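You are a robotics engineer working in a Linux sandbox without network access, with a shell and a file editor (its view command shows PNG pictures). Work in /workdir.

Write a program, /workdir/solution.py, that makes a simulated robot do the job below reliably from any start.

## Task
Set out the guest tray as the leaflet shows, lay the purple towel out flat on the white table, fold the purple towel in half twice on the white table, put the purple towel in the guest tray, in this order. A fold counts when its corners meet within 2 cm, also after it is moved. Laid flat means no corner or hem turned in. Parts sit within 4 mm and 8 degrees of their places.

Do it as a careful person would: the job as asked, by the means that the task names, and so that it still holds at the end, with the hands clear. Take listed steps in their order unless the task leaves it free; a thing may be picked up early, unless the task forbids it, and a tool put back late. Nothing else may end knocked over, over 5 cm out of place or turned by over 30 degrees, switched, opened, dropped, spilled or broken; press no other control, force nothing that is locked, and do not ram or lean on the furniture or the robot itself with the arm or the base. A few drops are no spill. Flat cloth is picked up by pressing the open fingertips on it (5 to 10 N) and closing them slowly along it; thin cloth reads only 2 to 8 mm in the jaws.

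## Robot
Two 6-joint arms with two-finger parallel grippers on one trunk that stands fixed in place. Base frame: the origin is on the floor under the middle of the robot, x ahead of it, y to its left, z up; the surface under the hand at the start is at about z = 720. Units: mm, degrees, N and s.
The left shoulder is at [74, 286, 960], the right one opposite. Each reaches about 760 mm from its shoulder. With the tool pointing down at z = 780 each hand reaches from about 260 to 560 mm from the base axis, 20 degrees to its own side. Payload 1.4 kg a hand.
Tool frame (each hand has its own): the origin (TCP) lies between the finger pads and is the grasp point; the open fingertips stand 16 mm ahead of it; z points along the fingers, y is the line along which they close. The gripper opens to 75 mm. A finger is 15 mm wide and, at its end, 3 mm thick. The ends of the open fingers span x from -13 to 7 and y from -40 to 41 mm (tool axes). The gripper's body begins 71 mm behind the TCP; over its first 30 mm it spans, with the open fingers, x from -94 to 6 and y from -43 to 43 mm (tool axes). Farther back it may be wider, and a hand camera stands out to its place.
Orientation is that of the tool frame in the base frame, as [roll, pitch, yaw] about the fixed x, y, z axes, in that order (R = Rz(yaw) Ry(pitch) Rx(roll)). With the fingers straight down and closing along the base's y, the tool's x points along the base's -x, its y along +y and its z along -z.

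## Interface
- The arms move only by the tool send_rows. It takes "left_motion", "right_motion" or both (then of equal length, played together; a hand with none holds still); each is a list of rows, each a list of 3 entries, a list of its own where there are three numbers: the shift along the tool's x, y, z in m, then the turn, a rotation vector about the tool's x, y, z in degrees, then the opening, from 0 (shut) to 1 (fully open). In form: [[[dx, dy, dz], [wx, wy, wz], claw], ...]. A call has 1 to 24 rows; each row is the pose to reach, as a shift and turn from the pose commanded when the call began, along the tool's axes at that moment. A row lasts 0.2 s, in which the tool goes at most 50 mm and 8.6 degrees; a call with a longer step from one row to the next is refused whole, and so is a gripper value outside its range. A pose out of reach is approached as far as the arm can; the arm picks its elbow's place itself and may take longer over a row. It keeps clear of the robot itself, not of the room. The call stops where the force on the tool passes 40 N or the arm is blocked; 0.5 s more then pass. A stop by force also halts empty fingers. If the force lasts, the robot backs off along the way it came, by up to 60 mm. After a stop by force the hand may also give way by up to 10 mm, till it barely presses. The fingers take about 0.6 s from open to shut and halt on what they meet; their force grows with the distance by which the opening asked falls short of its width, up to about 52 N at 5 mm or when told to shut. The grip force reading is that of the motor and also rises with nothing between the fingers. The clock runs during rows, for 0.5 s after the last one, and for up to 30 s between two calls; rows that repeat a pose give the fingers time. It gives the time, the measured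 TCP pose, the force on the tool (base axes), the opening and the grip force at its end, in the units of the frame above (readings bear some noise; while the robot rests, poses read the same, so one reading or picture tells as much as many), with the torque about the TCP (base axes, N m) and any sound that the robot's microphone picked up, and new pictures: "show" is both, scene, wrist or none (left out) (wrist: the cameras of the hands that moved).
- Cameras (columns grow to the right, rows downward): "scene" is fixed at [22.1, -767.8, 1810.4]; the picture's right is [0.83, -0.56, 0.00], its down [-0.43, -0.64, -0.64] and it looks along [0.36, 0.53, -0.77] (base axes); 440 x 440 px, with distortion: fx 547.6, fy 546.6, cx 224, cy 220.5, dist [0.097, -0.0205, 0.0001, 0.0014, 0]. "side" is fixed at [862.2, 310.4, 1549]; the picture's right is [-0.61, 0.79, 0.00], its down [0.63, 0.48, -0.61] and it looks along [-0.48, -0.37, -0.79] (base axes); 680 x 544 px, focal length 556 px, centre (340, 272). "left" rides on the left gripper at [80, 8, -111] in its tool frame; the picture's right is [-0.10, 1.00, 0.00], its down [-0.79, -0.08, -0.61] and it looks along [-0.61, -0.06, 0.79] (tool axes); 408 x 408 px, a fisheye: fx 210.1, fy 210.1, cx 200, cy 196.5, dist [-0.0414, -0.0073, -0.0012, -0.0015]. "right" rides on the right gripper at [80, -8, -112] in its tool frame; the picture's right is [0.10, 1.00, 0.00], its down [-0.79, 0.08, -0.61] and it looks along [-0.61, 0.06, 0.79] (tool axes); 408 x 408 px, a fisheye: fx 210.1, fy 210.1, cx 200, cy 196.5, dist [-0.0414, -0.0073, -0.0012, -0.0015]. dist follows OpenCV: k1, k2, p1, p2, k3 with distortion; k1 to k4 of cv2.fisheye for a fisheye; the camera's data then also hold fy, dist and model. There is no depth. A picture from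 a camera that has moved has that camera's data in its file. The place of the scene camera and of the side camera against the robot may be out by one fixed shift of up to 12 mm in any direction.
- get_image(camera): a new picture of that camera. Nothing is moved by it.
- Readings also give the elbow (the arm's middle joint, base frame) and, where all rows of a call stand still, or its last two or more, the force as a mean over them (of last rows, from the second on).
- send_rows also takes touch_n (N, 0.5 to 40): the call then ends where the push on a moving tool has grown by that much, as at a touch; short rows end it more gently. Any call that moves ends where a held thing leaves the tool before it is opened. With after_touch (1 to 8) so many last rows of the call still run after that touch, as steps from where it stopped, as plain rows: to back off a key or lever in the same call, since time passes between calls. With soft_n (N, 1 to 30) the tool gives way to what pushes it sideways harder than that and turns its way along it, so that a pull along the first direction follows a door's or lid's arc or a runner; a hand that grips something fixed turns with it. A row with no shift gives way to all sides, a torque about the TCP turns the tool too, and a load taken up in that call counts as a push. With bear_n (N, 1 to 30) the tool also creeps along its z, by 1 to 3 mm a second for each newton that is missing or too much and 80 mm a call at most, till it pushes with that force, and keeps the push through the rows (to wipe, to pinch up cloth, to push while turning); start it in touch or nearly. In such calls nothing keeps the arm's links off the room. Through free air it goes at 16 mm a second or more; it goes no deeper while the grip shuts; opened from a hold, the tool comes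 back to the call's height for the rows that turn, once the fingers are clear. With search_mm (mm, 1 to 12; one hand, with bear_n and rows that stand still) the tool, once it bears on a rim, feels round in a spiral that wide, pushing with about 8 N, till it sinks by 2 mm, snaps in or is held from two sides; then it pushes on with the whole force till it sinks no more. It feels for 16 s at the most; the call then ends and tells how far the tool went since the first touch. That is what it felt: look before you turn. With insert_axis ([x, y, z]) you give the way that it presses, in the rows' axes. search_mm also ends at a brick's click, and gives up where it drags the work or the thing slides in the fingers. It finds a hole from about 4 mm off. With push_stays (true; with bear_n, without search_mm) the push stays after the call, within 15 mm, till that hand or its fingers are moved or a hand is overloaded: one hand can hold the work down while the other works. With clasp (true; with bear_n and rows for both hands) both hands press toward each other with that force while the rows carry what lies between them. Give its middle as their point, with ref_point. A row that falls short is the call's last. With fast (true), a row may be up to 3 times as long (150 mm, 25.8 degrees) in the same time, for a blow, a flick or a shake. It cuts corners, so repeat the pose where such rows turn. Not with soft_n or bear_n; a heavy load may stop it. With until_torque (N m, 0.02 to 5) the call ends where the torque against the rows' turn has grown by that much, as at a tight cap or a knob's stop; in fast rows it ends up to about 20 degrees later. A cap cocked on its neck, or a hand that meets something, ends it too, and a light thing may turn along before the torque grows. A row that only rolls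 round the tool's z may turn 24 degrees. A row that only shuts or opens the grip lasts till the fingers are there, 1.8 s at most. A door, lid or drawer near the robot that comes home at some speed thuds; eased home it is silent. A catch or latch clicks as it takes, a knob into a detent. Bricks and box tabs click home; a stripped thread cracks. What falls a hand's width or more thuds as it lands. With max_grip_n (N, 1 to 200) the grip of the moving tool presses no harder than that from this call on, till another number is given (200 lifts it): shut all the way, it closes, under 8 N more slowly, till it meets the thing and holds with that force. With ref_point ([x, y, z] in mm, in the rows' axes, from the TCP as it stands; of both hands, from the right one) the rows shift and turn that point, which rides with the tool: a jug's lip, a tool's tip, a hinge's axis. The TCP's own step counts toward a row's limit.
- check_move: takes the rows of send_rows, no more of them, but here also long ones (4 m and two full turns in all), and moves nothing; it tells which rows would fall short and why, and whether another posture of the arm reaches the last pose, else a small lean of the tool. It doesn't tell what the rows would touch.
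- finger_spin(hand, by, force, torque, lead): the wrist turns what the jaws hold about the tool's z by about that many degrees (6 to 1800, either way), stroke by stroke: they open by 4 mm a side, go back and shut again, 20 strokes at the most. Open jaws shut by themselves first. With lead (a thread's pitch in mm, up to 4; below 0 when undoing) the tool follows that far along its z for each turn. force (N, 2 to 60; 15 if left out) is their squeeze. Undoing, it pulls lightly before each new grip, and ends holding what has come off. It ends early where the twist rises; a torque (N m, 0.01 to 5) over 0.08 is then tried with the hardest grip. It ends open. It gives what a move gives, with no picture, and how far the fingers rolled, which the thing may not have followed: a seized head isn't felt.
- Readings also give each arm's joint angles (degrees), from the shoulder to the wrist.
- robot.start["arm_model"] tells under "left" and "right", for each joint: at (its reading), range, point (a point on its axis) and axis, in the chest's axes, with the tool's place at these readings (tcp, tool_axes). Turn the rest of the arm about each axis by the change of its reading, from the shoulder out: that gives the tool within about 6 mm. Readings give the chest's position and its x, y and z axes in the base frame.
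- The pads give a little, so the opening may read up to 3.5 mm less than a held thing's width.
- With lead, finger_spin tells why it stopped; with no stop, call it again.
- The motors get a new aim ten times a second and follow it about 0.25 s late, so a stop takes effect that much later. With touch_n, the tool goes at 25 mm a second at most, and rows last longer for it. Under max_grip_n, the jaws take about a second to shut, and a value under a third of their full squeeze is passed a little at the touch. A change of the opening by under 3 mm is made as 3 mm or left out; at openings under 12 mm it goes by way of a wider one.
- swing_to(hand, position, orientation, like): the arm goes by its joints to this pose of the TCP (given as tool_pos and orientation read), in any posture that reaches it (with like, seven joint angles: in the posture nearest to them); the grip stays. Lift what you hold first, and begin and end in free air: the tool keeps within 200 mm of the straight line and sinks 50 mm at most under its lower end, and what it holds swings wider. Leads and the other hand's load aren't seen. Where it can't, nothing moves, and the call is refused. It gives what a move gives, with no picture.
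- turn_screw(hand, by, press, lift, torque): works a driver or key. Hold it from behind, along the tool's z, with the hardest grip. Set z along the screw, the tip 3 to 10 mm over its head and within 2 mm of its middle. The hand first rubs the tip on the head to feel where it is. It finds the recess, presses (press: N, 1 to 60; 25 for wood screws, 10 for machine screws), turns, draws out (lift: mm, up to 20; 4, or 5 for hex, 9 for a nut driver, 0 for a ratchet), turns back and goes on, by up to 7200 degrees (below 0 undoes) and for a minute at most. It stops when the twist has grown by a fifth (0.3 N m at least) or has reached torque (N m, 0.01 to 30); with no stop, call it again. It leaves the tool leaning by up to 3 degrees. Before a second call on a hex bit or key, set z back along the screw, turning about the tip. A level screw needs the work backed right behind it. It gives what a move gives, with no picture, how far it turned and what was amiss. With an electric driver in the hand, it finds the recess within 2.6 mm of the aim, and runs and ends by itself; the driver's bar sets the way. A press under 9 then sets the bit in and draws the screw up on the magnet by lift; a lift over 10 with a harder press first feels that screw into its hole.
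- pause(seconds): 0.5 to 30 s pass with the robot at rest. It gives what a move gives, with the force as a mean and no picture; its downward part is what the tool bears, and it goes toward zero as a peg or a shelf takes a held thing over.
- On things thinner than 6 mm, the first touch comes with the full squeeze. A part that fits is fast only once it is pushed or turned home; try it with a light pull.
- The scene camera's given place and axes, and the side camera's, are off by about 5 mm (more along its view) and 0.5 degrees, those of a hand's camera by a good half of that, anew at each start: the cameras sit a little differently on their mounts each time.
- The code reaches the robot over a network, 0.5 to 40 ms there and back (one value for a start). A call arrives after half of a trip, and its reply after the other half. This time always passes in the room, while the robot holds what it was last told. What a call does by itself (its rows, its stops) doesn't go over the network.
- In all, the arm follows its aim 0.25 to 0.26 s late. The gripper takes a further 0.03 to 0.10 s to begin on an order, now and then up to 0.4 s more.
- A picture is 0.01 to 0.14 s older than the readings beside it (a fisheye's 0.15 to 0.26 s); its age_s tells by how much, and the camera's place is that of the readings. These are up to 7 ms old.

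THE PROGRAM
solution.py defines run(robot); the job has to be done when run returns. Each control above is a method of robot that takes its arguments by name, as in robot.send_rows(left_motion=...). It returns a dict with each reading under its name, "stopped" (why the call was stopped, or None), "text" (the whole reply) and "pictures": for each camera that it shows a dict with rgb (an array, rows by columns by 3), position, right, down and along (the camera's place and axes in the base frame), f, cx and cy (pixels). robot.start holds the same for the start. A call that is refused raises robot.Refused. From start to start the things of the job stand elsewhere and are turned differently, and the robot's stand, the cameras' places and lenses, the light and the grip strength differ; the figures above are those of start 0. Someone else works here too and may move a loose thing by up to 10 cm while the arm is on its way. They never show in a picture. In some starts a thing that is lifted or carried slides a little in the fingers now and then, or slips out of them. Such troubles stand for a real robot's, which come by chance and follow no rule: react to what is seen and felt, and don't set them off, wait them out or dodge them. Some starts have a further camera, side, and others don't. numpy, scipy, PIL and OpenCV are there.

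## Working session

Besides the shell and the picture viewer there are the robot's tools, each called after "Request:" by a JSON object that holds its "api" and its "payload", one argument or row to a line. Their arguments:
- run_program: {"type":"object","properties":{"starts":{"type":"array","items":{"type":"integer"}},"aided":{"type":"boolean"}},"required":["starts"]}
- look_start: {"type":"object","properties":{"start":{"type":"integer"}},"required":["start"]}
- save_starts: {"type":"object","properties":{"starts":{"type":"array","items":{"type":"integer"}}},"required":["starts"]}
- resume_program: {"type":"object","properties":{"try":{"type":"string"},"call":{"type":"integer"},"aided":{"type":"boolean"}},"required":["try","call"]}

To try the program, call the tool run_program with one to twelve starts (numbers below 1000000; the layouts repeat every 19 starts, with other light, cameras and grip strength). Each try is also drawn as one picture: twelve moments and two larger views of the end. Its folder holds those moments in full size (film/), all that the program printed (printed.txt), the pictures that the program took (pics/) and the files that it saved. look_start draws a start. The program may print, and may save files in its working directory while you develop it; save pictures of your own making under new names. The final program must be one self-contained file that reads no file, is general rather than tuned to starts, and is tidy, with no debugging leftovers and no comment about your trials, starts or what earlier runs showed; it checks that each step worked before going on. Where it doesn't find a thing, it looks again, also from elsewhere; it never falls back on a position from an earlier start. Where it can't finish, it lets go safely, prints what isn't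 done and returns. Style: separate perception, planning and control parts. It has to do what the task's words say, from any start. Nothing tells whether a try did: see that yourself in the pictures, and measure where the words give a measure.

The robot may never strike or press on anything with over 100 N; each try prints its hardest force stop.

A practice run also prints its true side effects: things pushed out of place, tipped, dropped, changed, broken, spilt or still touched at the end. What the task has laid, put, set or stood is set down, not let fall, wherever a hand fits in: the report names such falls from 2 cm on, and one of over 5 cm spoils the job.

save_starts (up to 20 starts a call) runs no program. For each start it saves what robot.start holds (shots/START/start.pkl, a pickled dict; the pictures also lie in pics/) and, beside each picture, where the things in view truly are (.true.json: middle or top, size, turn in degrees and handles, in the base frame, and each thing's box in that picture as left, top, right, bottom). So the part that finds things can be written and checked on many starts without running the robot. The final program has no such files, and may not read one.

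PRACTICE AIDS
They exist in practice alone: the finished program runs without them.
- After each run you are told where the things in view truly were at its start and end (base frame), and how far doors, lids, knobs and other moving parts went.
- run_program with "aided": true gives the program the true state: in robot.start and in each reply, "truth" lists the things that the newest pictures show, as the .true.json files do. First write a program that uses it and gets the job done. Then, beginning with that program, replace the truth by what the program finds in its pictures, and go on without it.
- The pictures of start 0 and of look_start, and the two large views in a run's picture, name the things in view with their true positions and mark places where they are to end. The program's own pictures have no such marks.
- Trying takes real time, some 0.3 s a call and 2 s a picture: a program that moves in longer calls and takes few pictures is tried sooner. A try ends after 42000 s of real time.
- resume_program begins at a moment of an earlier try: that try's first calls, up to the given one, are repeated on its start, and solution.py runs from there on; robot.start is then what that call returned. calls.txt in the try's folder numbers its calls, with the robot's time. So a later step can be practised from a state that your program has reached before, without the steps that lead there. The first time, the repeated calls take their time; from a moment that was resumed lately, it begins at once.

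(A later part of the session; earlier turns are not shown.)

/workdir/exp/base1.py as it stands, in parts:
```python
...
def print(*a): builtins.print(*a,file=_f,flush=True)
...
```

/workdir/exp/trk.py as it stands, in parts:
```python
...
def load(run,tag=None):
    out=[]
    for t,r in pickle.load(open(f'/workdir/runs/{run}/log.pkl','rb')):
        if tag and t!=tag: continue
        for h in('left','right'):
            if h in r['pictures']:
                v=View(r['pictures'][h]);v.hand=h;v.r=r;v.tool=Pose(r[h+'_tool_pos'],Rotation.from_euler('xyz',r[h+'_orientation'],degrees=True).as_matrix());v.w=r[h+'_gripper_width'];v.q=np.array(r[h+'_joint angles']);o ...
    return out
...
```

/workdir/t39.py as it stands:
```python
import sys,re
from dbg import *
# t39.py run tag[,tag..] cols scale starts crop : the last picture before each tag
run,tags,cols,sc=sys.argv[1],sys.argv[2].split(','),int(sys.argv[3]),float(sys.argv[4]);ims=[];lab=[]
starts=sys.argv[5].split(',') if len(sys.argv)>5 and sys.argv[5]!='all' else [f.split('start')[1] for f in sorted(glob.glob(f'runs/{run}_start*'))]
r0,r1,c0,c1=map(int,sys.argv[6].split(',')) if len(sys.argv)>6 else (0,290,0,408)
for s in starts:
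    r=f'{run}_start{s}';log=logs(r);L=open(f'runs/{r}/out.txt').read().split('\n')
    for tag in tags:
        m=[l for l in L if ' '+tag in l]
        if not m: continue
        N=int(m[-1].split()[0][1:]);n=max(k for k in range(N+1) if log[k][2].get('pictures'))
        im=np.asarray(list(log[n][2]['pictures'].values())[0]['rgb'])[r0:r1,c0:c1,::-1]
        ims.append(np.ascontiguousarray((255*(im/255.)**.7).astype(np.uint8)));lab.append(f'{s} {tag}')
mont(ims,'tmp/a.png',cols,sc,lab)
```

```bash
cd /workdir && cat src/i_towel_plan.py src/m_towel.py
```

```text
# =============================================================================
# Planning: the towel
# =============================================================================

AHEAD, LEFT = vec(1.0, 0.0), vec(0.0, 1.0)


def turned(way, degrees):
    return turn([0, 0, degrees])[:2, :2] @ way


class Workplace:
    """Where the towel is worked on: left of the board, clear of the robot, in reach of both hands."""

    def __init__(self, board):
        self.board_side = board.p[1] + BOARD_HALF[1]
        self.right = float(np.clip(20.0, self.board_side + 45, self.board_side + 100))
        self.middle = self.right + TOWEL_WIDTH / 2
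        self.near = max(240.0, board.p[0] - BOARD_HALF[0] - 10)
        self.far = 682.0
        self.fold_lines = {1: 292.0, 2: 312.0}
        self.turned = vec(428.0, self.middle - 20)
        self.bounds = vec(130.0, self.board_side - 120), vec(800.0, self.board_side + 520)


class Pull:
    """Fingertips pressed on the cloth draw it along. They begin at `start`, and each leg adds stations."""

    def __init__(self, start, yaw):
        self.stations = [(start, yaw)]

    def by(self, shift, swing=0.0):
        start, yaw = self.stations[-1]
        count = math.ceil(max(norm(shift) / 45, abs(swing) / 12))
        self.stations += [(start + shift * k / count, yaw + swing * k / count) for k in range(1, count + 1)]
        return self

    def around(self, lever, swing):
        """Swings about the point that lies `lever` from the fingers."""
        start, yaw = self.stations[-1]
        for angle in np.linspace(0, swing, math.ceil(abs(swing) / 12) + 1)[1:]:
            self.stations.append((start + lever - turned(lever, angle), yaw + angle))
        return self

    def poses(self, model, z):
        poses = []
        for place, yaw in self.stations:
            clear_of_body = min(0.0, (place[0] - 295) * 0.3) * max(0.0, math.cos(math.radians(yaw)))
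            poses.append(tips_level_at(model, at_height(place, z), yaw, clear_of_body))
        return poses

    def room(self, model):
        return min(model.room(pose) for pose in self.poses(model, TABLE))


def flattening_pulls(towel, place):
    """Pulls that take the towel further toward lying flat in its place, the best first; none once it does."""
    far, near = (towel.far_right + towel.far_left) / 2, (towel.near_right + towel.near_left) / 2
    far_way = -left_of(unit(towel.far_left - towel.far_right))
    near_way = -left_of(unit(towel.near_left - towel.near_right))
    slack = TOWEL_LENGTH - towel.lengths
    misplaced = (min(towel.near_right[0], towel.near_left[0]) < 218 or towel.near_right[0] > place.near + 75
                 or abs(heading(near_way)) > 14 or not -30 < near[1] - place.middle < 45)
    if slack.max() < 14 and not misplaced:
        return []
    room_ahead = place.far - far[0]
    if slack.min() > 40 or misplaced:
        ends = [(far - far_way * 22, far_way, vec(place.far - 22, place.middle + 10)),
                (near + near_way * 22, near_way, vec(place.near + 10, place.middle))]
        return [Pull(start, heading(way)).by(end - start, -heading(way)) for start, way, end in ends[0 if room_ahead > 30 else 1:]]
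    ends = [(near + near_way * 22, -towel.ahead), (far - far_way * 22, towel.ahead)]
    side = towel.left * (1 if slack[1] > slack[0] else -1)
    return [Pull(start + side * aside, heading(towel.ahead)).by(way * (slack.max() + 25))
            for aside in (80, 40) for start, way in (ends if near[0] - place.near > room_ahead else ends[::-1])]


def tow(towel, swing, target):
    """The pull that turns the towel by `swing` and takes its middle nearest to the target.

    Drawn by one edge, the cloth follows like a trailer: it stays flat, and turns about a point beyond its middle.
    """
    choices = []
    for way, half in zip((towel.ahead, towel.left, -towel.ahead, -towel.left), np.tile(towel.half, 2)):
        hitch = half - 30
        pivot = 0.32 * norm(towel.half) ** 2 / hitch
        rest = target - towel.middle - pivot * (turned(way, swing) - way)
        drawn = way * np.clip(rest @ way, 0, 140)
        yaw = wrap(heading(way) + swing / 2 + 20, 180) - 20 - swing / 2
        choices.append((norm(rest - drawn), Pull(towel.middle + way * hitch, yaw).by(drawn).around(-way * (hitch + pivot), swing)))
    return min(choices, key=lambda choice: choice[0])[1]


def next_turn(towel, place):
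    """The pull that takes the doubled towel further toward lying with its hems on the right; None once it does."""
    across_stripes = towel.ahead if towel.hems[0] else towel.left
    swing = -45 - wrap(heading(across_stripes) + 45, 180)
    if swing < -65:
        return tow(towel, swing / 2, towel.middle + vec(38, 90))
    off = towel.middle - place.turned
    if abs(swing) < 14 and min(towel.near_left[0], towel.near_right[0]) > 262 and off[0] < 50 and abs(off[1]) < 38:
        return None
    return tow(towel, swing, place.turned)


def tilted(pose, way, degrees):
    """Turned about its fingertips so that the finger toward `way` stands higher."""
    tips, rotation = pose.outward(UP * FINGERTIP), turn(vec(way[1], -way[0], 0) * degrees)
    return Pose(tips + rotation @ (pose.p - tips), rotation @ pose.R)


class End:
    """One end of the edge that a fold takes over, with the corner that it has to meet."""

    def __init__(self, arm, corner, flank, lean):
        self.arm, self.corner, self.flank, self.lean = arm, corner, flank, lean
        self.goal = None


class Fold:
    """The near edge is pinched near both its ends, lifted, and laid over onto the far edge.

    One finger stands on the table and one on the cloth, `bite` from the edge. The tuck between them
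    unrolls the way the edge is carried.
    """

    def __init__(self, towel, layers, place, left, right):
        self.layers, self.hems, self.way = layers, towel.hems, towel.ahead
        self.length = TOWEL_LENGTH if layers == 1 else TOWEL_WIDTH
        self.bite, self.inset = TUNE["bite", layers], (20.0 if layers == 1 else 26.0)
        self.opening = self.bite + TUNE["outside", layers]
        self.top = TABLE + layers * LAYER
        self.free = self.length / 2 - self.bite
        leans = (0.0, 0.0) if layers == 1 else TUNE["leans"]
        self.ends = [End(right, towel.near_right, -1, leans[0]), End(left, towel.near_left, 1, leans[1])]
        self.middle = towel.middle + self.way * (place.fold_lines[layers] - towel.middle[0]) / self.way[0]

    def side(self, end):
        return left_of(self.way) * end.flank

    @property
    def yaw(self):
        return heading(self.way) + 90

    def pinch_pose(self, end):
        middle = end.corner + self.way * (self.bite - self.opening / 2) - self.side(end) * self.inset
        level = tips_level_at(end.arm.model, at_height(middle, TABLE + self.layers), self.yaw, end.lean)
        return tilted(level, self.way, TUNE["tilt", self.layers])

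    def raised(self):
        """Poses that lift the edge and draw the rest of the cloth till its middle is near the fold's line."""
        span = norm(self.ends[0].arm.tip[:2] - self.ends[1].arm.tip[:2])
        poses = {}
        for end in self.ends:
            place = self.middle - self.way * 38 + self.side(end) * span / 2
            end.goal = place + self.way * (self.length / 2 + 38) + self.side(end) * self.inset
            high = tips_at(end.arm.model, at_height(place, TABLE + 1.42 * self.free - 19), self.yaw, end.lean)
            poses[end.arm] = [end.arm.pose.shifted(UP * 30), high]
        return poses

    def square_to_goals(self):
        self.way = left_of(unit(self.ends[0].goal - self.ends[1].goal))

    def pose(self, end, short, height):
        place = end.goal - self.way * short - self.side(end) * self.inset + left_of(self.way) * TUNE['drift', self.layers]
        return tips_at(end.arm.model, at_height(place, self.top + height), self.yaw, end.lean)

    def arc(self, end, lowest):
        """Keeps the lifted cloth just slack enough that the fold doesn't roll beyond the middle."""
        heights = np.linspace(self.free, lowest, 4)
        return [self.pose(end, height + self.bite + spare + TUNE['back', self.layers, end.flank], height) for height, spare in zip(heights, (22, 4, -8, -17))]


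class Carry:
    """The folded towel is pinched from above near its hems, hung from there and laid into the bay along its length.

    The finger next to the hems stands still as the other one gathers the cloth, so the corners keep their places.
    """

    def __init__(self, towel, tray, model):
        self.model = model
        self.opening, self.tail = TUNE["opening"], TUNE["tail"]
        self.hanging = TOWEL_LENGTH / 2 - self.opening - self.tail
        self.pick_way, self.pick_yaw = -towel.left, heading(towel.ahead)
        self.hem = (towel.far_right + towel.near_right) / 2 + towel.ahead * TUNE["across"]
        self.way, self.yaw = -tray.R[:2, 0], tray.yaw - 90
        landing = -98 + self.tail + (26 if TUNE["push"] else self.opening)
        self.foot = tray.outward(at_height(BAY + vec(landing, 8 - TUNE["across"]), 0))[:2]
        upright = tips_level_at(model, at_height(self.foot, TRAY_FLOOR), self.yaw, 10.0 + TUNE["across"] / 4)
        self.lean = math.degrees(math.acos(-upright.R[2, 2]))

    def pinch_pose(self):
        middle = self.hem - self.pick_way * (self.tail + self.opening / 2)
        level = tips_level_at(self.model, at_height(middle, TABLE + 8), self.pick_yaw, self.lean)
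        return tilted(level, -self.pick_way, 6.0 if self.tail < 0 else 0.0)

    def pose(self, along, z):
        return tips_at(self.model, at_height(self.foot + self.way * along, z), self.yaw, self.lean)

    def way_over(self, start):
        height = TRAY_TOP + self.hanging + 50
        lifted = start.shifted(at_height(-self.pick_way * 0.5 * self.hanging, 0.75 * self.hanging))
        return [start.shifted(UP * 25), lifted, at_level(lifted, height + FINGERTIP), self.pose(TUNE["return"] - 0.7 * self.hanging, height)]

    def way_down(self):
        """Draws the cloth out along the floor while the hems stay clear of it."""
        shares = ((0.66, 1.0), (0.45, 0.88), (0.2, 0.68))
        return [self.pose(TUNE["return"] - along * self.hanging, TRAY_FLOOR + up * (self.hanging + 30)) for along, up in shares] + [
            self.pose(TUNE["return"], TRAY_FLOOR + 64)]

    def landing(self):
        """Comes down backward, so that the hems turn outward."""
        return [self.pose(TUNE["return"], TRAY_FLOOR + 46), self.pose(0, TRAY_FLOOR + 16)]


def at_level(pose, z):
    return Pose(at_height(pose.p, z), pose.R)


# =============================================================================
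# The job: the towel
# =============================================================================

PINCH_PRESS = 8.0
PULL_PRESS = 5.0
LEAST_CLOTH = 1.5


class TowelWork:
    def __init__(self, body, scene):
        self.body, self.scene = body, scene
        self.left, self.right = body.left, body.right
        self.place = Workplace(scene.board)

    def park_right(self):
        arm = self.right
        arm.move(in_reach(arm.model, at_height(arm.pose.p, max(arm.pose.p[2], 870)), arm.pose.yaw - 180),
                 in_reach(arm.model, (330, self.place.board_side - 190, 920), 50.0))

    def park_right_far(self):
        self.right.move(in_reach(self.right.model, (200, -560, 950), -40.0))

    def survey(self, layers, xs):
        """The towel's outline, seen by the left hand from above these x; once more from higher up if need be."""
        arm, views = self.left, []
        for z, sideways in ((930, 0), (990, 50), (990, -50)):
            for x in sorted(xs, key=lambda x: abs(x - arm.pose.p[0])):
                y = self.place.middle + (30 if layers < 2 else 0) + sideways
                arm.move(in_reach(arm.model, (x, y, z), 0.0), opening=0, dwell=2)
                views.append(self.scene.look(arm))
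            towel = find_towel(ClothSight(*views), TABLE + layers * LAYER, *self.place.bounds)
            if towel is not None:
                trace("survey", towel.corners.astype(int).tolist(), towel.lengths, towel.widths, truth=True)  #dev
                self.sight = ClothSight(*views)
                return towel
        raise Trouble("the towel isn't found")

    def lay_flat(self):
        for _ in range(8):
            towel = self.survey(1, (340, 520))
            pulls = flattening_pulls(towel, self.place)
            if not pulls:
                return towel
            self.draw(next((pull for pull in pulls if pull.room(self.left.model) > 3), pulls[-1]))
        raise Trouble("the towel doesn't lie flat")

    def turn_doubled(self, towel):
        for _ in range(6):
            pull = next_turn(towel, self.place)
            if pull is None:
                return towel
            self.draw(pull, 2)
            towel = self.survey(2, (350, 480))
        raise Trouble("the towel isn't turned for its second fold")

    def draw(self, pull, layers=1):
        arm = self.left
        touch = pull.poses(arm.model, TABLE + 2 * layers)[0]
        arm.move(touch.shifted(UP * 70), touch.shifted(UP * 14), opening=FULL_OPENING)
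        self.press({arm: touch}, PULL_PRESS)
        z = TABLE + 2 * layers + arm.pose.p[2] - touch.p[2]
        arm.move(*pull.poses(arm.model, z)[1:], stride=20, swing=4, dwell=1)
        trace("drawn", *[(s[0], round(s[1])) for s in (pull.stations[0], pull.stations[-1])], arm.tip, arm.force, "z", round(z))  #dev
        arm.shift(UP * 6, rows=2, press=0)
        arm.shift(UP * 50)

    def press(self, poses, force):
        """Sets the fingertips down at these poses and presses with about this force."""
        self.body.move({arm: [pose] for arm, pose in poses.items()}, rows=3, dwell=1, press=force)
        trace("pressed", *[(arm.tip, arm.force) for arm in poses])  #dev
        for _ in range(2):
            for arm in poses:
                arm.aim.press = max(arm.force[2], 0.0)
            if all(abs(arm.force[2] - force) < 2.5 for arm in poses):
                return
            self.body.move({arm: [at_level(pose, min(pose.p[2], arm.pose.p[2]) if arm.force[2] < 2 else arm.pose.p[2])]
                            for arm, pose in poses.items()}, rows=2, press=force)

    def pinch(self, poses, shift):
        """Presses the open fingertips down and shuts them slowly, while the hands move by `shift`."""
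        arms = list(poses)
        self.press(poses, PINCH_PRESS)
        goals = {arm: [arm.pose.shifted(at_height(shift, 0))] for arm in arms}
        for _ in range(3):
            rows = max(2, round(max(arm.aim.opening for arm in arms) / 8))
            if not self.body.move(goals, rows=rows, dwell=1, opening=0, press=PINCH_PRESS):
                break
            for arm in arms:
                arm.aim.opening = arm.width
        trace("pinched", *[(arm.tip, arm.force, arm.width) for arm in arms])  #dev
        self.body.move({arm: [arm.pose.shifted(UP * 3)] for arm in arms}, rows=2, opening=0, press=0)

    def take_edge(self, fold):
        arms = [end.arm for end in fold.ends]
        for end in reversed(fold.ends):
            pose = fold.pinch_pose(end)
            end.arm.move(pose.shifted(UP * 90), pose.shifted(UP * 30), opening=fold.opening, dwell=2)
        for end in fold.ends:
            lines = ClothSight(end.arm.picture()).corner(end.corner, -fold.way, fold.side(end), fold.top, 22.0, fold.hems)
            trace("corner", end.corner, lines and lines[0].meet(lines[1]), truth=True)  #dev
            if lines is not None:
                end.corner = lines[0].meet(lines[1])
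        poses = {end.arm: fold.pinch_pose(end) for end in fold.ends}
        self.body.move({arm: [pose.shifted(UP * 10)] for arm, pose in poses.items()}, rows=2)
        self.body.settle({arm: pose.shifted(UP * 10) for arm, pose in poses.items()}, tolerance=2.0, tries=1)
        self.pinch(poses, fold.way * fold.opening / 4)
        if fold.layers == 2 and TUNE["grip"]:
            self.body.jaws(arms, 0, max_grip_n=TUNE["grip"])
        if min(arm.width for arm in arms) < LEAST_CLOTH:
            raise Trouble("the towel's edge isn't in the fingers")

    def find_goals(self, fold, reach):
        sights = {}
        for end in fold.ends:
            sights[end] = ClothSight(end.arm.picture())
            lines = sights[end].corner(end.goal, fold.way, fold.side(end), fold.top, reach, fold.hems)
            trace("goal", end.goal, lines and lines[0].meet(lines[1]), truth=end is fold.ends[1])  #dev
            if lines is not None:
                end.goal = lines[0].meet(lines[1])
        fold.square_to_goals()
        return sights

    def shortfall(self, fold, end, sight):
        """By how much the laid-over edge will stay short of its goal, from how much cloth the fold has taken."""
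        inside = end.goal - fold.side(end) * 45
        loop = sight.edge(inside - fold.way * fold.length / 2, -fold.way, 60.0, fold.top + 3 * fold.layers, 30.0)
        by_loop = loop and 2 * (-loop.beyond(inside) - fold.length / 2 + 4)
        expected = 2 * STRIPE_PITCH + (0.8 * by_loop if loop else 15)
        stripe = fold.layers == 1 and sight.stripe(inside - fold.way * expected, fold.way, 60.0, fold.top + 6, 24.0) or None
        by_stripe = stripe and stripe.beyond(inside) - 2 * STRIPE_PITCH
        trace("short", end.arm.side, "loop", by_loop and round(by_loop, 1), "stripe", by_stripe and round(by_stripe, 1), "tip", round((end.goal - end.arm.tip[:2]) @ fold.way), round((end.goal - end.arm.tip[:2]) @ fold.side(end)), round(end.arm.tip[2]), "w", end.arm.width)  #dev
        return by_stripe and by_stripe - TUNE["stripe", end.flank] if fold.layers == 1 else 0

    def fold(self, fold):
        self.take_edge(fold)
        self.body.move(fold.raised(), stride=24, swing=6, dwell=2)
        self.find_goals(fold, 45.0)
        lowest = 58.0 if fold.layers == 1 else 48.0
        self.body.move({end.arm: fold.arc(end, lowest) for end in fold.ends}, stride=22, swing=6, dwell=2)
        short = {end: lowest + fold.bite - 17 + TUNE['back', fold.layers, end.flank] for end in fold.ends}
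        for reach in (26.0, 14.0, 14.0):
            sights = self.find_goals(fold, reach)
            missing = {end: self.shortfall(fold, end, sights[end]) or 0.0 for end in fold.ends}
            if max(missing.values()) < 4:
                break
            for end in fold.ends:
                short[end] = (end.goal - end.arm.tip[:2]) @ fold.way - np.clip(missing[end], 0, 20)
            self.body.move({end.arm: [fold.pose(end, short[end], lowest)] for end in fold.ends}, rows=2, dwell=1)
        if fold.layers == 2:
            short = {end: TUNE["tip", end.flank] + TUNE["on", 2] for end in fold.ends}
        self.body.move({end.arm: [fold.pose(end, short[end] - TUNE["on", fold.layers], TUNE["low", fold.layers])] for end in fold.ends}, rows=3, dwell=2)
        sights = self.find_goals(fold, 12.0)  #dev
        [self.shortfall(fold, end, sights[end]) for end in fold.ends]  #dev
        self.unroll([end.arm for end in fold.ends], fold.way)
        if fold.layers == 2 and TUNE["grip"]:
            self.body.jaws([self.left, self.right], 44, max_grip_n=200)

    def unroll(self, arms, way):
        """Opens the fingers with the trailing one at rest, then lets that one sweep the tuck open."""
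        self.body.move({arm: [arm.pose.shifted(at_height(way * TUNE["sweep"][0], 4))] for arm in arms}, rows=4, dwell=1, opening=44)
        self.body.move({arm: [arm.pose.shifted(at_height(way * TUNE["sweep"][1], 22)), arm.pose.shifted(at_height(way * TUNE["sweep"][1], 110))]
                        for arm in arms}, stride=20)

    def fold_once(self, towel):
        self.fold(Fold(towel, 1, self.place, self.left, self.right))
        self.park_right()
        return self.survey(2, (430,))

    def fold_again(self, towel):
        self.fold(Fold(towel, 2, self.place, self.left, self.right))
        self.park_right()
        return self.survey(4, (410,))

    def carry(self, towel):
        arm = self.left
        self.park_right_far()
        carry = Carry(towel, self.scene.tray, arm.model)
        pose = carry.pinch_pose()
        arm.move(pose.shifted(UP * 100), pose.shifted(UP * 50), opening=carry.opening, dwell=2)
        hem = ClothSight(arm.picture()).edge(carry.hem, carry.pick_way, 60.0, TABLE + 28, 24.0, hem=True)
        trace("hem", carry.hem, hem and hem.foot(carry.hem), truth=True)  #dev
        if hem is not None:
            carry.hem = hem.foot(carry.hem)
        pose = carry.pinch_pose()
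        arm.move(pose.shifted(UP * 32), dwell=1)
        arm.settle(pose.shifted(UP * 32), tolerance=2.0, tries=1)
        self.pinch({arm: pose}, carry.pick_way * (carry.opening / 2 - 7))
        arm.picture()  #dev
        trace("held", arm.tip, arm.width, truth=True)  #dev
        arm.move(*carry.way_over(arm.pose), stride=28, swing=6, dwell=2)
        self.scene.look(arm)
        trace("over", arm.tip, arm.width, truth=True)  #dev
        arm.move(*carry.way_down(), stride=18, swing=5, dwell=1)
        arm.picture()  #dev
        trace("down", arm.tip, arm.width, arm.force, truth=True)  #dev
        arm.move(*carry.landing(), stride=12, dwell=1)
        self.press({arm: carry.landing()[-1].shifted(UP * -8)}, TUNE["press"])
        arm.picture()  #dev
        trace("landed", arm.tip, arm.width, arm.force, truth=True)  #dev
        arm.shift(at_height(carry.way * (carry.opening / 2 - 6) * (-1 if TUNE["push"] else 1), 0), rows=8, dwell=1, opening=carry.opening)
        trace("opened", arm.tip, arm.width, arm.force)  #dev
        arm.shift(UP * 8, rows=2, press=0)
        arm.move(arm.pose.shifted(UP * 40), in_reach(arm.model, at_height(carry.foot + LEFT * 20, 900), 0.0), opening=0, dwell=2)
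```

```bash
cd /workdir && cat t40.py; sed -i 's/FOLD2/TRIMMED/' t40.py; python t40.py 020; python t39.py 020 closeup 4 1.7 all 40,220,90,310
```

```text
import sys,re,glob,numpy as np
for f in sorted(glob.glob(f'runs/{sys.argv[1]}_start*/out.txt')):
    o=[f.split('start')[1][:-8].rjust(2)]
    for l in open(f):
        if l.startswith('variant'): o.append(l[8:].split('yb')[0].replace(' ',''))
        m=re.search(r'(\[\[.*?\]\])',l)
        if m and re.search('FOLD2| held | over | down | landed | END',l):
            C=np.array(eval(m[1]));t=re.search(r'(held|over|down|landed) (\[.*?\]) (\S+)',l)
            D=C-(np.array(eval(t[2])) if t else C[1])
            if 'FOLD2' in l or 'held' in l: D=np.c_[D[:,1],-D[:,0],D[:,2]]
            o.append((t[1][0]+(t[3] if t[1]=='over' else '') if t else '')+str(D[[1,2,3,0] if t else [2,3,0]].tolist()).replace(' ','').replace('],[','|').replace('[[','[').replace(']]',']'))
    print(*o)
 0 (26,10,75,-8,10,25,1) [2,-10,6|9,-12,12|10,11,23] h[-28,-49,-20|-28,-55,-8|-23,-55,10|-13,-37,16] o11.3[-14,-41,-44|-31,-50,-13|-21,-52,8|-11,-32,17] d[-21,-39,-45|-29,-52,-17|-19,-55,4|-6,-36,13] l[-39,-33,-15|-39,-46,-3|-21,-55,8|-8,-37,15] [17,-31,5|32,-37,19|29,-22,29]
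 1 (20,0,66,0,38,25,0) [5,-9,5|12,-13,11|-1,10,19] h[-12,-34,-11|-7,-41,-8|-11,-46,6|-8,-25,-2] o13.3[-8,-31,-41|-8,-45,-20|-16,-48,-9|-10,-23,-3] d[-14,-25,-42|-9,-40,-24|-17,-43,-13|-9,-19,-6] l[-21,-32,-28|-18,-41,-15|-21,-45,-7|-12,-21,-2] [19,-11,7|8,-20,22|-14,-2,9]
12 (17,10,75,-8,25,15,0) [-3,-10,6|9,-6,13|15,4,22] h[-31,-38,-20|-35,-45,-13|-28,-45,5|-16,-38,18] o12.2[-12,-44,-46|-24,-50,-31|-22,-43,7|-10,-32,23] d[-15,-35,-52|-27,-43,-37|-21,-44,3|-5,-35,19] l[-27,-28,-26|-47,-34,6|-26,-45,8|-8,-38,22] [-36,-28,-1|-37,-26,20|-39,-17,28]
15 (23,0,75,0,38,25,1) [-2,-11,5|3,-12,11|17,7,18] h[-13,-34,-25|-13,-46,-23|-16,-45,-11|-5,-24,4] o12.0[-5,-36,-37|-11,-43,-31|-20,-42,-16|-9,-18,3] d[-7,-28,-45|-16,-35,-40|-23,-38,-24|-7,-19,-1] l[-28,-30,-21|-40,-32,-17|-37,-35,-11|-11,-21,1] [-6,-7,5|-5,-8,11|10,11,18]
16 (20,10,75,0,10,25,1) [7,-19,4|3,-11,11|14,-4,17] h[-48,-34,-13|-48,-54,-12|-50,-45,-3|-40,-40,6] o14.4[-15,-37,-72|-28,-61,-48|-31,-59,-35|-30,-50,-12] d[-30,-28,-64|-29,-59,-48|-31,-57,-35|-29,-47,-13] l[-47,-24,-15|-48,-54,-13|-59,-43,3|-43,-35,14] [1,-43,6|-2,-41,12|5,-36,26]
17 (23,10,66,-8,38,15,1) [-8,-4,5|7,12,12|23,29,21] h[-17,-35,-19|-32,-30,-18|-19,-14,-7|-4,0,22] o6.8[-56,-28,-215|-18,-41,-20|-18,-15,-4|-7,10,23] d[38,-22,-70|-18,-37,-28|-16,-16,-6|-1,3,24] l[37,-25,-19|-31,-34,-8|-18,-16,-3|-3,2,25] [-70,-29,0|-78,-11,6|-85,20,21]
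18 (20,10,75,0,25,25,0) [4,-10,4|10,-5,11|15,19,21] h[-22,-45,-19|-22,-53,-14|-21,-49,4|-13,-28,9] o13.8[0,-43,-51|-18,-53,-27|-23,-51,-8|-15,-26,5] d[-11,-37,-47|-17,-51,-30|-22,-49,-11|-14,-24,3] l[-25,-24,-19|-33,-44,-21|-29,-46,-7|-16,-26,4] [-11,-27,-6|-17,-29,-3|-23,-10,13]
 2 (14,0,66,-8,10,25,0) [3,-12,3|11,-9,11|8,8,23] h[-40,-41,-17|-42,-52,-14|-25,-65,0|-20,-49,14] o11.9[-25,-52,-48|-32,-56,-32|-20,-64,6|-17,-44,20] d[-41,-35,-49|-41,-47,-36|-19,-64,-4|-13,-47,14] l[-59,-38,-23|-55,-48,-13|-26,-66,7|-16,-50,17] [3,-15,4|27,-31,15|33,-23,31]
 3 (20,0,75,-8,25,25,1) [-5,-13,4|-3,-2,11|2,9,19] h[-9,-38,-12|-25,-46,-4|-24,-39,0|-18,-28,6] o14.9[-7,-38,-12|-21,-49,-3|-22,-40,5|-17,-24,9] d[-8,-34,-21|-20,-47,-14|-20,-41,-4|-14,-26,2] l[-26,-32,-6|-31,-45,-3|-27,-39,5|-18,-27,8] [20,-17,10|22,-10,15|23,-7,20]
 5 (17,0,66,-8,25,15,0) [-5,-5,5|6,-1,12|8,17,19] h[-18,-47,-19|-29,-50,-18|-19,-46,-1|-11,-26,6] o9.9[-99,61,-167|-27,-45,-25|-20,-45,0|-13,-24,4] d[-6,24,-67|-23,-38,-41|-19,-43,-13|-13,-22,-5] l[-11,29,-21|-44,-33,-16|-27,-42,-2|-14,-26,4] [-54,-64,0|-40,-74,5|-36,-63,13]
 7 (26,0,75,-8,38,25,0) [3,-12,4|1,13,12|17,25,18] h[-21,-28,-15|-28,-36,-11|-21,-15,-1|-2,-10,7] o8.6[-13,-23,-43|-21,-40,-24|-18,-16,-13|-4,-7,5] d[-11,-20,-45|-19,-38,-25|-16,-14,-14|-2,-5,4] l[-31,-13,-18|-32,-36,-13|-23,-13,-6|-5,-7,5] [7,-18,0|-22,-3,4|-24,15,21]
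 9 (14,10,66,0,25,25,1) [-3,-10,5|2,-10,12|9,3,23] h[-14,-49,-30|-20,-60,-23|-22,-56,-8|-14,-39,4] o8.8[-4,-34,-53|-15,-48,-41|-23,-45,-27|-14,-34,-6] d[-7,-30,-57|-16,-45,-46|-22,-43,-33|-13,-33,-8] l[-20,-25,-28|-43,-41,-15|-39,-41,-5|-20,-34,-2] [6,-20,3|-1,-25,22|-6,-19,20]
```

View /workdir/tmp/a.png

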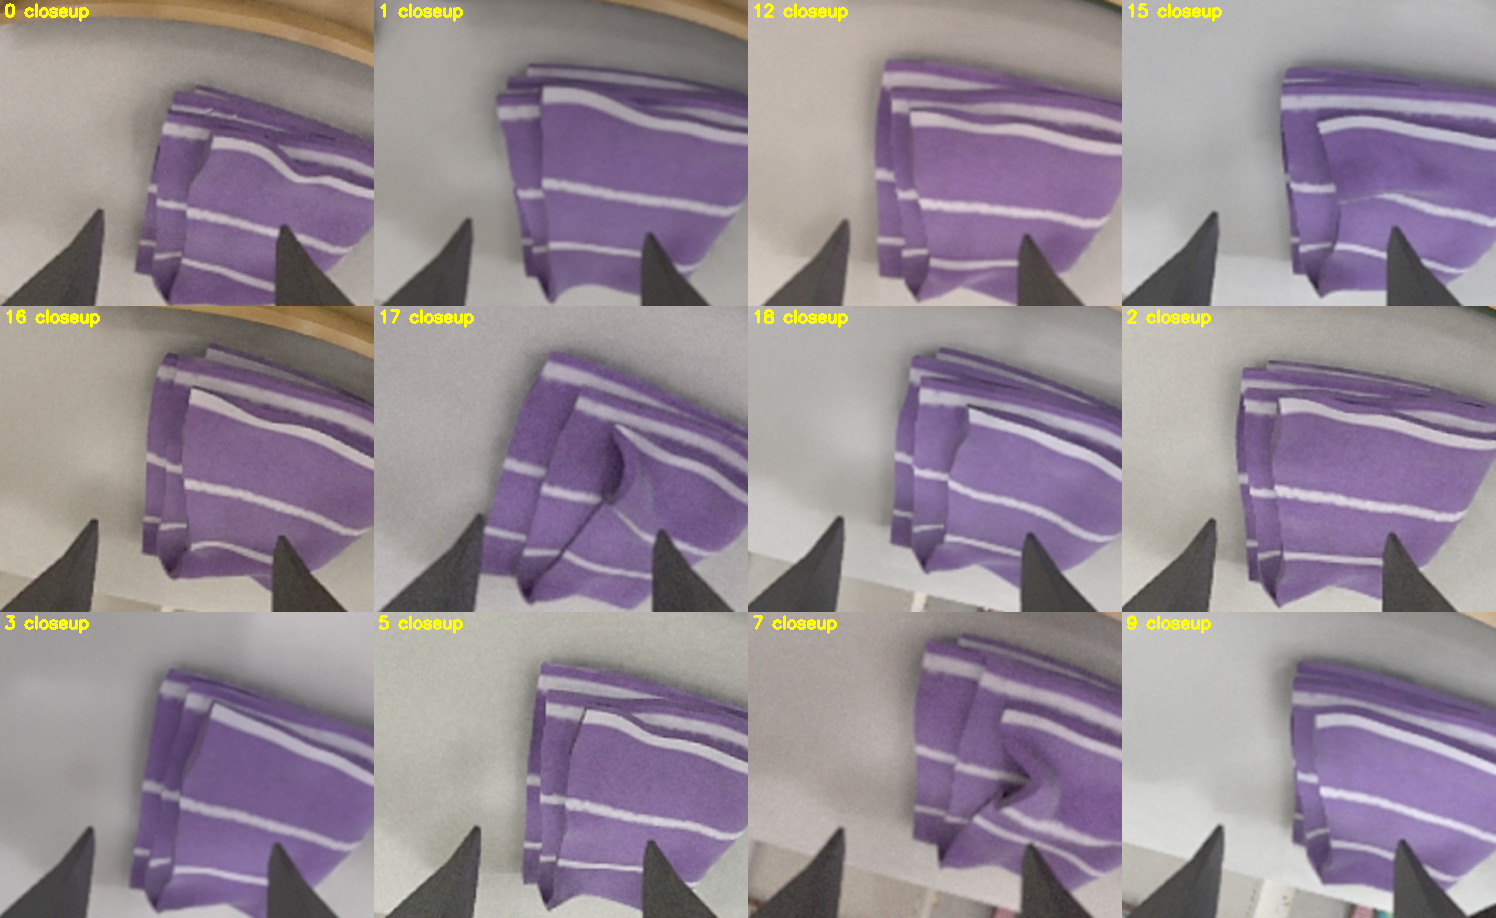

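```bash
cd /workdir && sed -i 's/TRIMMED/FOLD2/' t40.py; head -4 exp/e15.py | cut -c1-400; python t40.py 018 | sed -e 's/ h\[.*\] \[/  -> [/' ; grep -h -E "held|over|landed|down|END" runs/018_start2/out.txt | cut -c1-200; python t39.py 020 held,over,down,landed,END 5 0.72 1,15,18,9,2
```

```text
#        backR backL opening tail press
TABLEV={2:(10,4,66,10,4),3:(10,4,52,10,0),7:(18,4,66,10,0),9:(18,4,52,10,4),16:(26,10,66,10,4),0:(26,10,52,10,0),5:(10,10,66,-8,0),15:(18,10,66,-8,4),1:(26,4,75,-12,0),12:(18,4,66,10,4),17:(10,4,75,10,0),18:(26,10,58,-8,4)}
v=TABLEV.get(START%19,(18,4,66,10,4))
TUNE={("on",1):14,("on",2):12,("low",1):14,("low",2):14,"sweep":(22,15),('bite',1):30,('bite',2):42,('outside',1):18,('outside',2):18,'sense':1,'press':v[4],'opening':v[2]*1.,'tail':v[3],'leans':(25,-20),('stripe',1):13,('stripe',-1):-4,
 0 (26,10,52,10,0) [0,-6,6|0,16,12|15,32,27] o9.0[39,53,-213|-12,-60,-178|-13,-46,-167|-36,-49,-135] d[-93,52,-23|-132,-50,-23|-153,-43,-17|-132,-57,-6] [-36,-103,0|-58,-96,4|-39,-111,16]
 1 (26,4,75,-12,0) [3,-3,6|6,-5,15|13,14,26] o8.1[-3,131,-233|7,124,-232|-10,-80,-160|-34,-78,-140] d[-138,131,-32|-123,125,-33|-96,-83,-19|-123,-78,-19] [15,-6,0|41,-214,14|14,-210,14]
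12 (18,4,66,10,4) [1,-1,5|7,-19,9|5,7,29] o13.1[-1,-73,-159|-9,-86,-141|-21,-110,-115|-37,-94,-103] d[-116,-72,-21|-116,-85,-18|-128,-96,3|-129,-82,4] [0,-13,1|-13,-24,24|-13,-8,25]
15 (18,10,66,-8,4) [0,-5,6|3,-7,12|19,9,30] o10.5[2,-100,-157|-24,-109,-139|-43,-120,-104|-50,-98,-89] d[-140,-81,-13|-134,-103,3|-116,-114,20|-108,-87,31] [5,-23,16|23,-32,34|32,-6,42]
16 (26,10,66,10,4) [7,-4,5|9,-4,11|6,16,28] o14.9[-9,-78,-154|-16,-88,-133|-32,-94,-120|-48,-77,-115] d[-135,-78,-19|-125,-85,-7|-124,-89,1|-129,-72,7] [9,-9,9|10,-12,20|5,6,26]
17 (10,4,75,10,0) [-2,-6,5|5,-10,13|27,2,26] o15.3[8,-93,-135|1,-109,-115|-13,-111,-93|-39,-92,-63] d[-110,-86,-24|-106,-103,3|-101,-101,11|-84,-82,9] [2,-18,26|7,-16,34|25,3,34]
18 (26,10,58,-8,4) [4,-4,5|7,-3,16|5,24,28] o7.4[22,-38,-225|-1,-82,-182|-28,-87,-165|-42,-71,-150] d[-137,-46,-24|-125,-79,-24|-151,-84,-23|-144,-80,-14] [11,-33,0|-15,-37,0|-8,-33,10]
 2 (10,4,66,10,4) [4,-7,6|17,-6,17|17,19,38] o15.5[2,-72,-156|-11,-84,-138|-25,-84,-123|-43,-76,-108] d[-128,-78,-21|-121,-85,-15|-115,-85,-5|-123,-73,8] [7,-8,7|13,-7,16|6,4,28]
 3 (10,4,52,10,0)
 5 (10,10,66,-8,0) [-1,-7,5|13,-5,14|28,15,34] o11.0[13,-90,-165|5,-104,-151|-11,-98,-133|-42,-82,-114] d[-126,-78,-21|-143,-85,-18|-137,-85,-7|-133,-68,7] [-16,-7,2|-11,-6,15|-6,11,28]
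 7 (18,4,66,10,0) [3,-6,5|5,-7,13|9,11,31] o14.8[3,-67,-153|-8,-85,-132|-29,-92,-119|-44,-86,-94] d[-128,-65,-20|-114,-84,-19|-125,-84,-12|-118,-76,3] [13,-20,2|2,-20,11|10,-11,23]
 9 (18,4,52,10,4) [2,-6,5|5,-9,13|18,7,28] o11.8[-2,-58,-178|-15,-68,-166|-36,-73,-145|-51,-75,-111] d[-127,-58,-23|-150,-69,-14|-137,-79,-3|-131,-64,8] [-24,-10,8|-11,-21,19|-5,-6,31]
   #116 t=171.2 stopped in row 4 (left hand): the held thing left the tool; the commanded pose is now the  
#121 t=181 w=1325 over [258,-106,937] 15.5 TRUE [[215,-182,829],[260,-178,781],[247,-190,799],[233,-190,814]] 0.09
#124 t=185 w=1413 down [386,-107,758] 15.5 [1,-2,2] TRUE [[263,-180,766],[258,-185,737],[265,-192,743],[271,-192,753]] 0.2
#129 t=192 w=1505 TOWEL END [[258, -180, 765], [252, -184, 737], [259, -192, 744], [265, -191, 753]] sides [28 12 10 17] top 776.0 open 0.25
```

View /workdir/tmp/a.png

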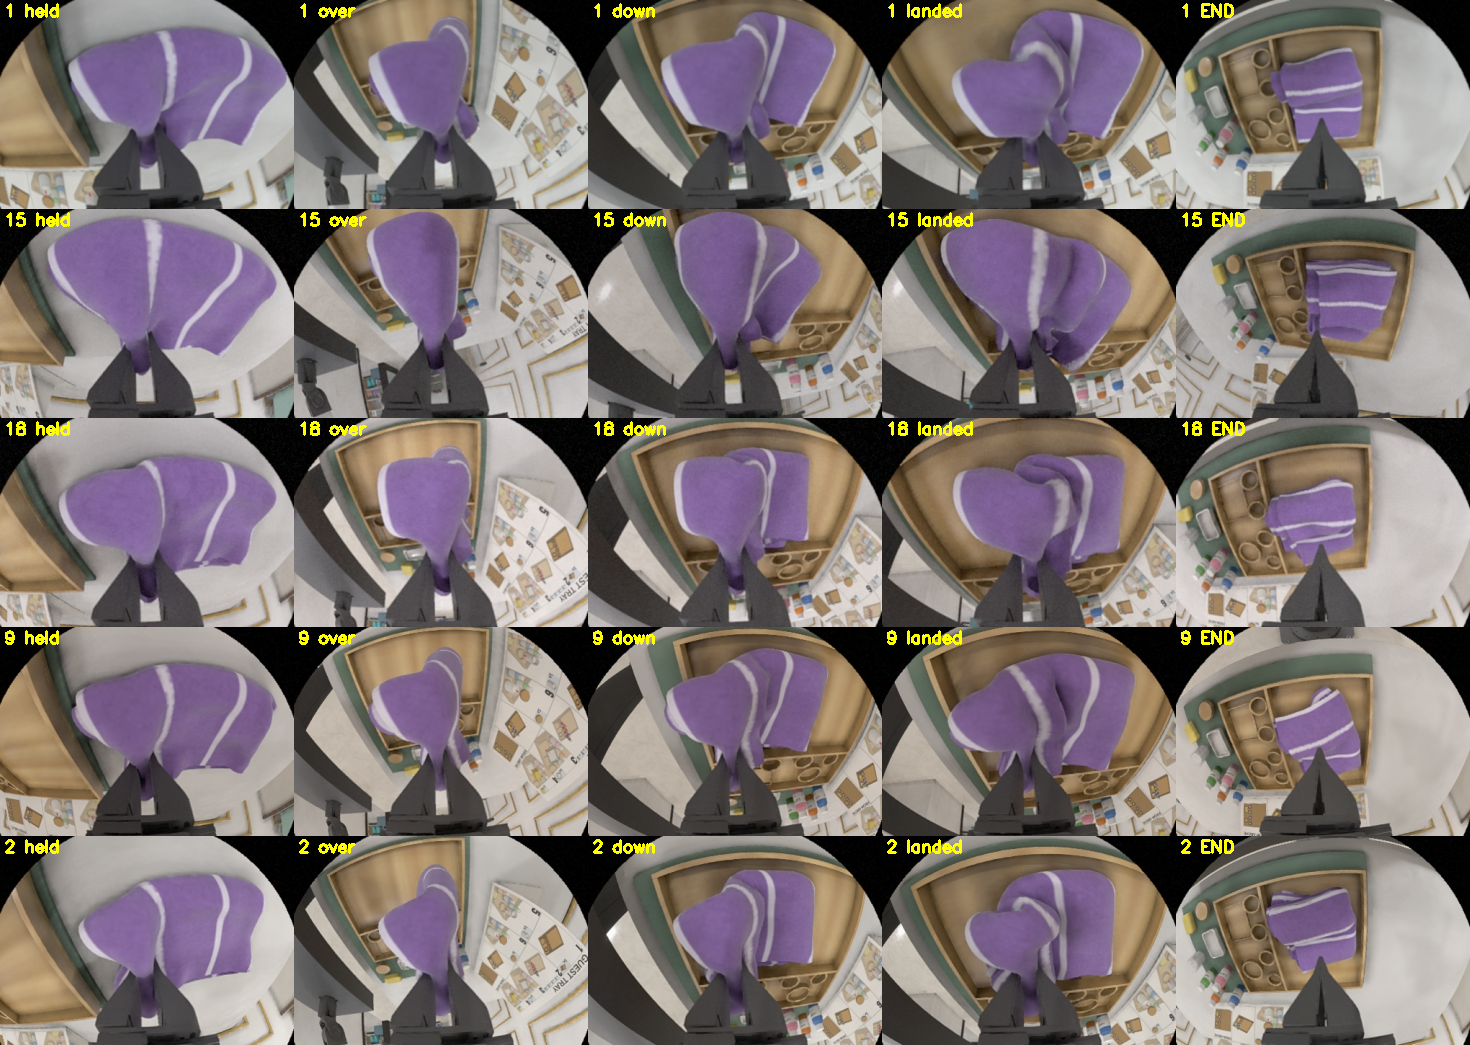

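```bash
cd /workdir && grep -h -E "TOWEL (FLAT|FOLD1|TURNED)" runs/020_start{2,7,17,15}/out.txt | cut -d' ' -f4-; grep -h -E "pinched|goal|short|TOWEL FOLD2" runs/020_start2/out.txt | tail -16 | cut -d' ' -f4-; cat runs/020_start2/printed.txt | head; ls runs/020_start2 runs/020_start2/film; cat shots/2/pics/*side.true.json | python -c "
import json,sys
d=json.load(sys.stdin)
for t in (d if isinstance(d,list) else d.get('things',d)):
    if 'towel' in str(t): print(t)"
```

```text
TOWEL FLAT [[626, 52, 727], [629, 317, 723], [217, 314, 725], [217, 37, 723]] sides [265 412 277 409] top 728.0 open 1.0
TOWEL FOLD1 [[502, 45, 726], [509, 313, 723], [505, 326, 726], [498, 55, 739]] sides [268  13 271  16] top 740.0 open 0.53
TOWEL TURNED [[294, 38, 725], [565, 52, 723], [578, 57, 726], [304, 42, 739]] sides [271  14 274  17] top 739.0 open 0.52
TOWEL FLAT [[655, 152, 727], [657, 419, 723], [245, 422, 725], [243, 145, 723]] sides [267 412 277 412] top 730.0 open 1.0
TOWEL FOLD1 [[497, 138, 725], [503, 408, 723], [500, 420, 726], [494, 150, 740]] sides [270  12 270  19] top 740.0 open 0.52
TOWEL TURNED [[297, 116, 726], [565, 151, 723], [576, 156, 726], [306, 122, 741]] sides [270  12 272  18] top 741.0 open 0.52
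TOWEL FLAT [[678, 16, 727], [681, 286, 723], [265, 289, 725], [270, 15, 723]] sides [270 416 274 408] top 727.0 open 1.0
TOWEL FOLD1 [[502, 16, 725], [501, 286, 723], [508, 292, 727], [501, 27, 738]] sides [270  10 265  17] top 739.0 open 0.52
TOWEL TURNED [[293, 8, 725], [565, 23, 723], [573, 16, 727], [304, 9, 738]] sides [272  11 269  17] top 738.0 open 0.52
TOWEL FLAT [[658, 9, 727], [660, 276, 723], [247, 277, 725], [246, -1, 723]] sides [267 413 278 412] top 728.0 open 1.0
TOWEL FOLD1 [[505, 12, 724], [503, 282, 723], [506, 295, 727], [507, 25, 741]] sides [270  13 270  21] top 743.0 open 0.52
TOWEL TURNED [[305, 9, 725], [576, 36, 723], [588, 34, 727], [318, 7, 740]] sides [272  12 271  19] top 740.0 open 0.53
goal [507,311] None TRUE [[501,45,727],[509,313,723],[478,320,758],[450,65,743]] 0.52
short right loop 5.2 stripe -1.4 tip 50 39 739 w 4.0
short left loop 5.0 stripe 7.0 tip 31 5 740 w 2.9
pinched [327,62,727] [-2,-2,7] 7.0 | [314,223,721] [-1,1,7] 8.2 |
goal [453,50] [480,70]
goal [441,257] [481,267] TRUE [[278,56,842],[465,53,723],[476,57,727],[280,56,855]] 0.41
goal [480,70] [476,57]
goal [481,267] [476,265] TRUE [[386,87,799],[462,52,723],[473,56,727],[389,87,812]] 0.28
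short right loop 17.4 stripe None tip 83 37 786 w 6.6
short left loop 23.5 stripe None tip 74 25 780 w 7.8
goal [476,57] [477,60]
goal [476,265] None TRUE [[411,74,762],[462,52,723],[473,56,726],[413,74,775]] 0.28
short right loop 16.5 stripe None tip 61 21 748 w 6.6
short left loop 14.0 stripe None tip 51 30 745 w 7.8
TOWEL FOLD2 [[453, 63, 750], [462, 52, 723], [473, 56, 726], [470, 63, 734]] sides [30 12 11 23] top 758.0 open 0.28
pinched [410,73,731] [-1,4,6] 12.8 |
runs/020_start2:
calls.txt
film
film.png
log.pkl
out.txt
pics
printed.txt
solution.py
state110.pkl
state150.pkl
state87.pkl

runs/020_start2/film:
00_0s.png
01_18s.png
02_40s.png
03_53s.png
04_71s.png
05_91s.png
06_112s.png
07_136s.png
08_161s.png
09_179s.png
10_214s.png
11_246s.png
{'name': 'purple towel', 'centre': [569.0, 234.0, 733.0], 'corners': [[426.0, 160.0, 723.0], [618.0, 57.0, 727.0], [711.0, 312.0, 723.0], [489.0, 411.0, 725.0]], 'top_z': 763.0, 'own_corners': [[618.0, 57.0, 727.0], [711.0, 312.0, 723.0], [489.0, 411.0, 725.0], [426.0, 160.0, 723.0]], 'lies_open': 0.54, 'box': [297, 199, 359, 253]}
```

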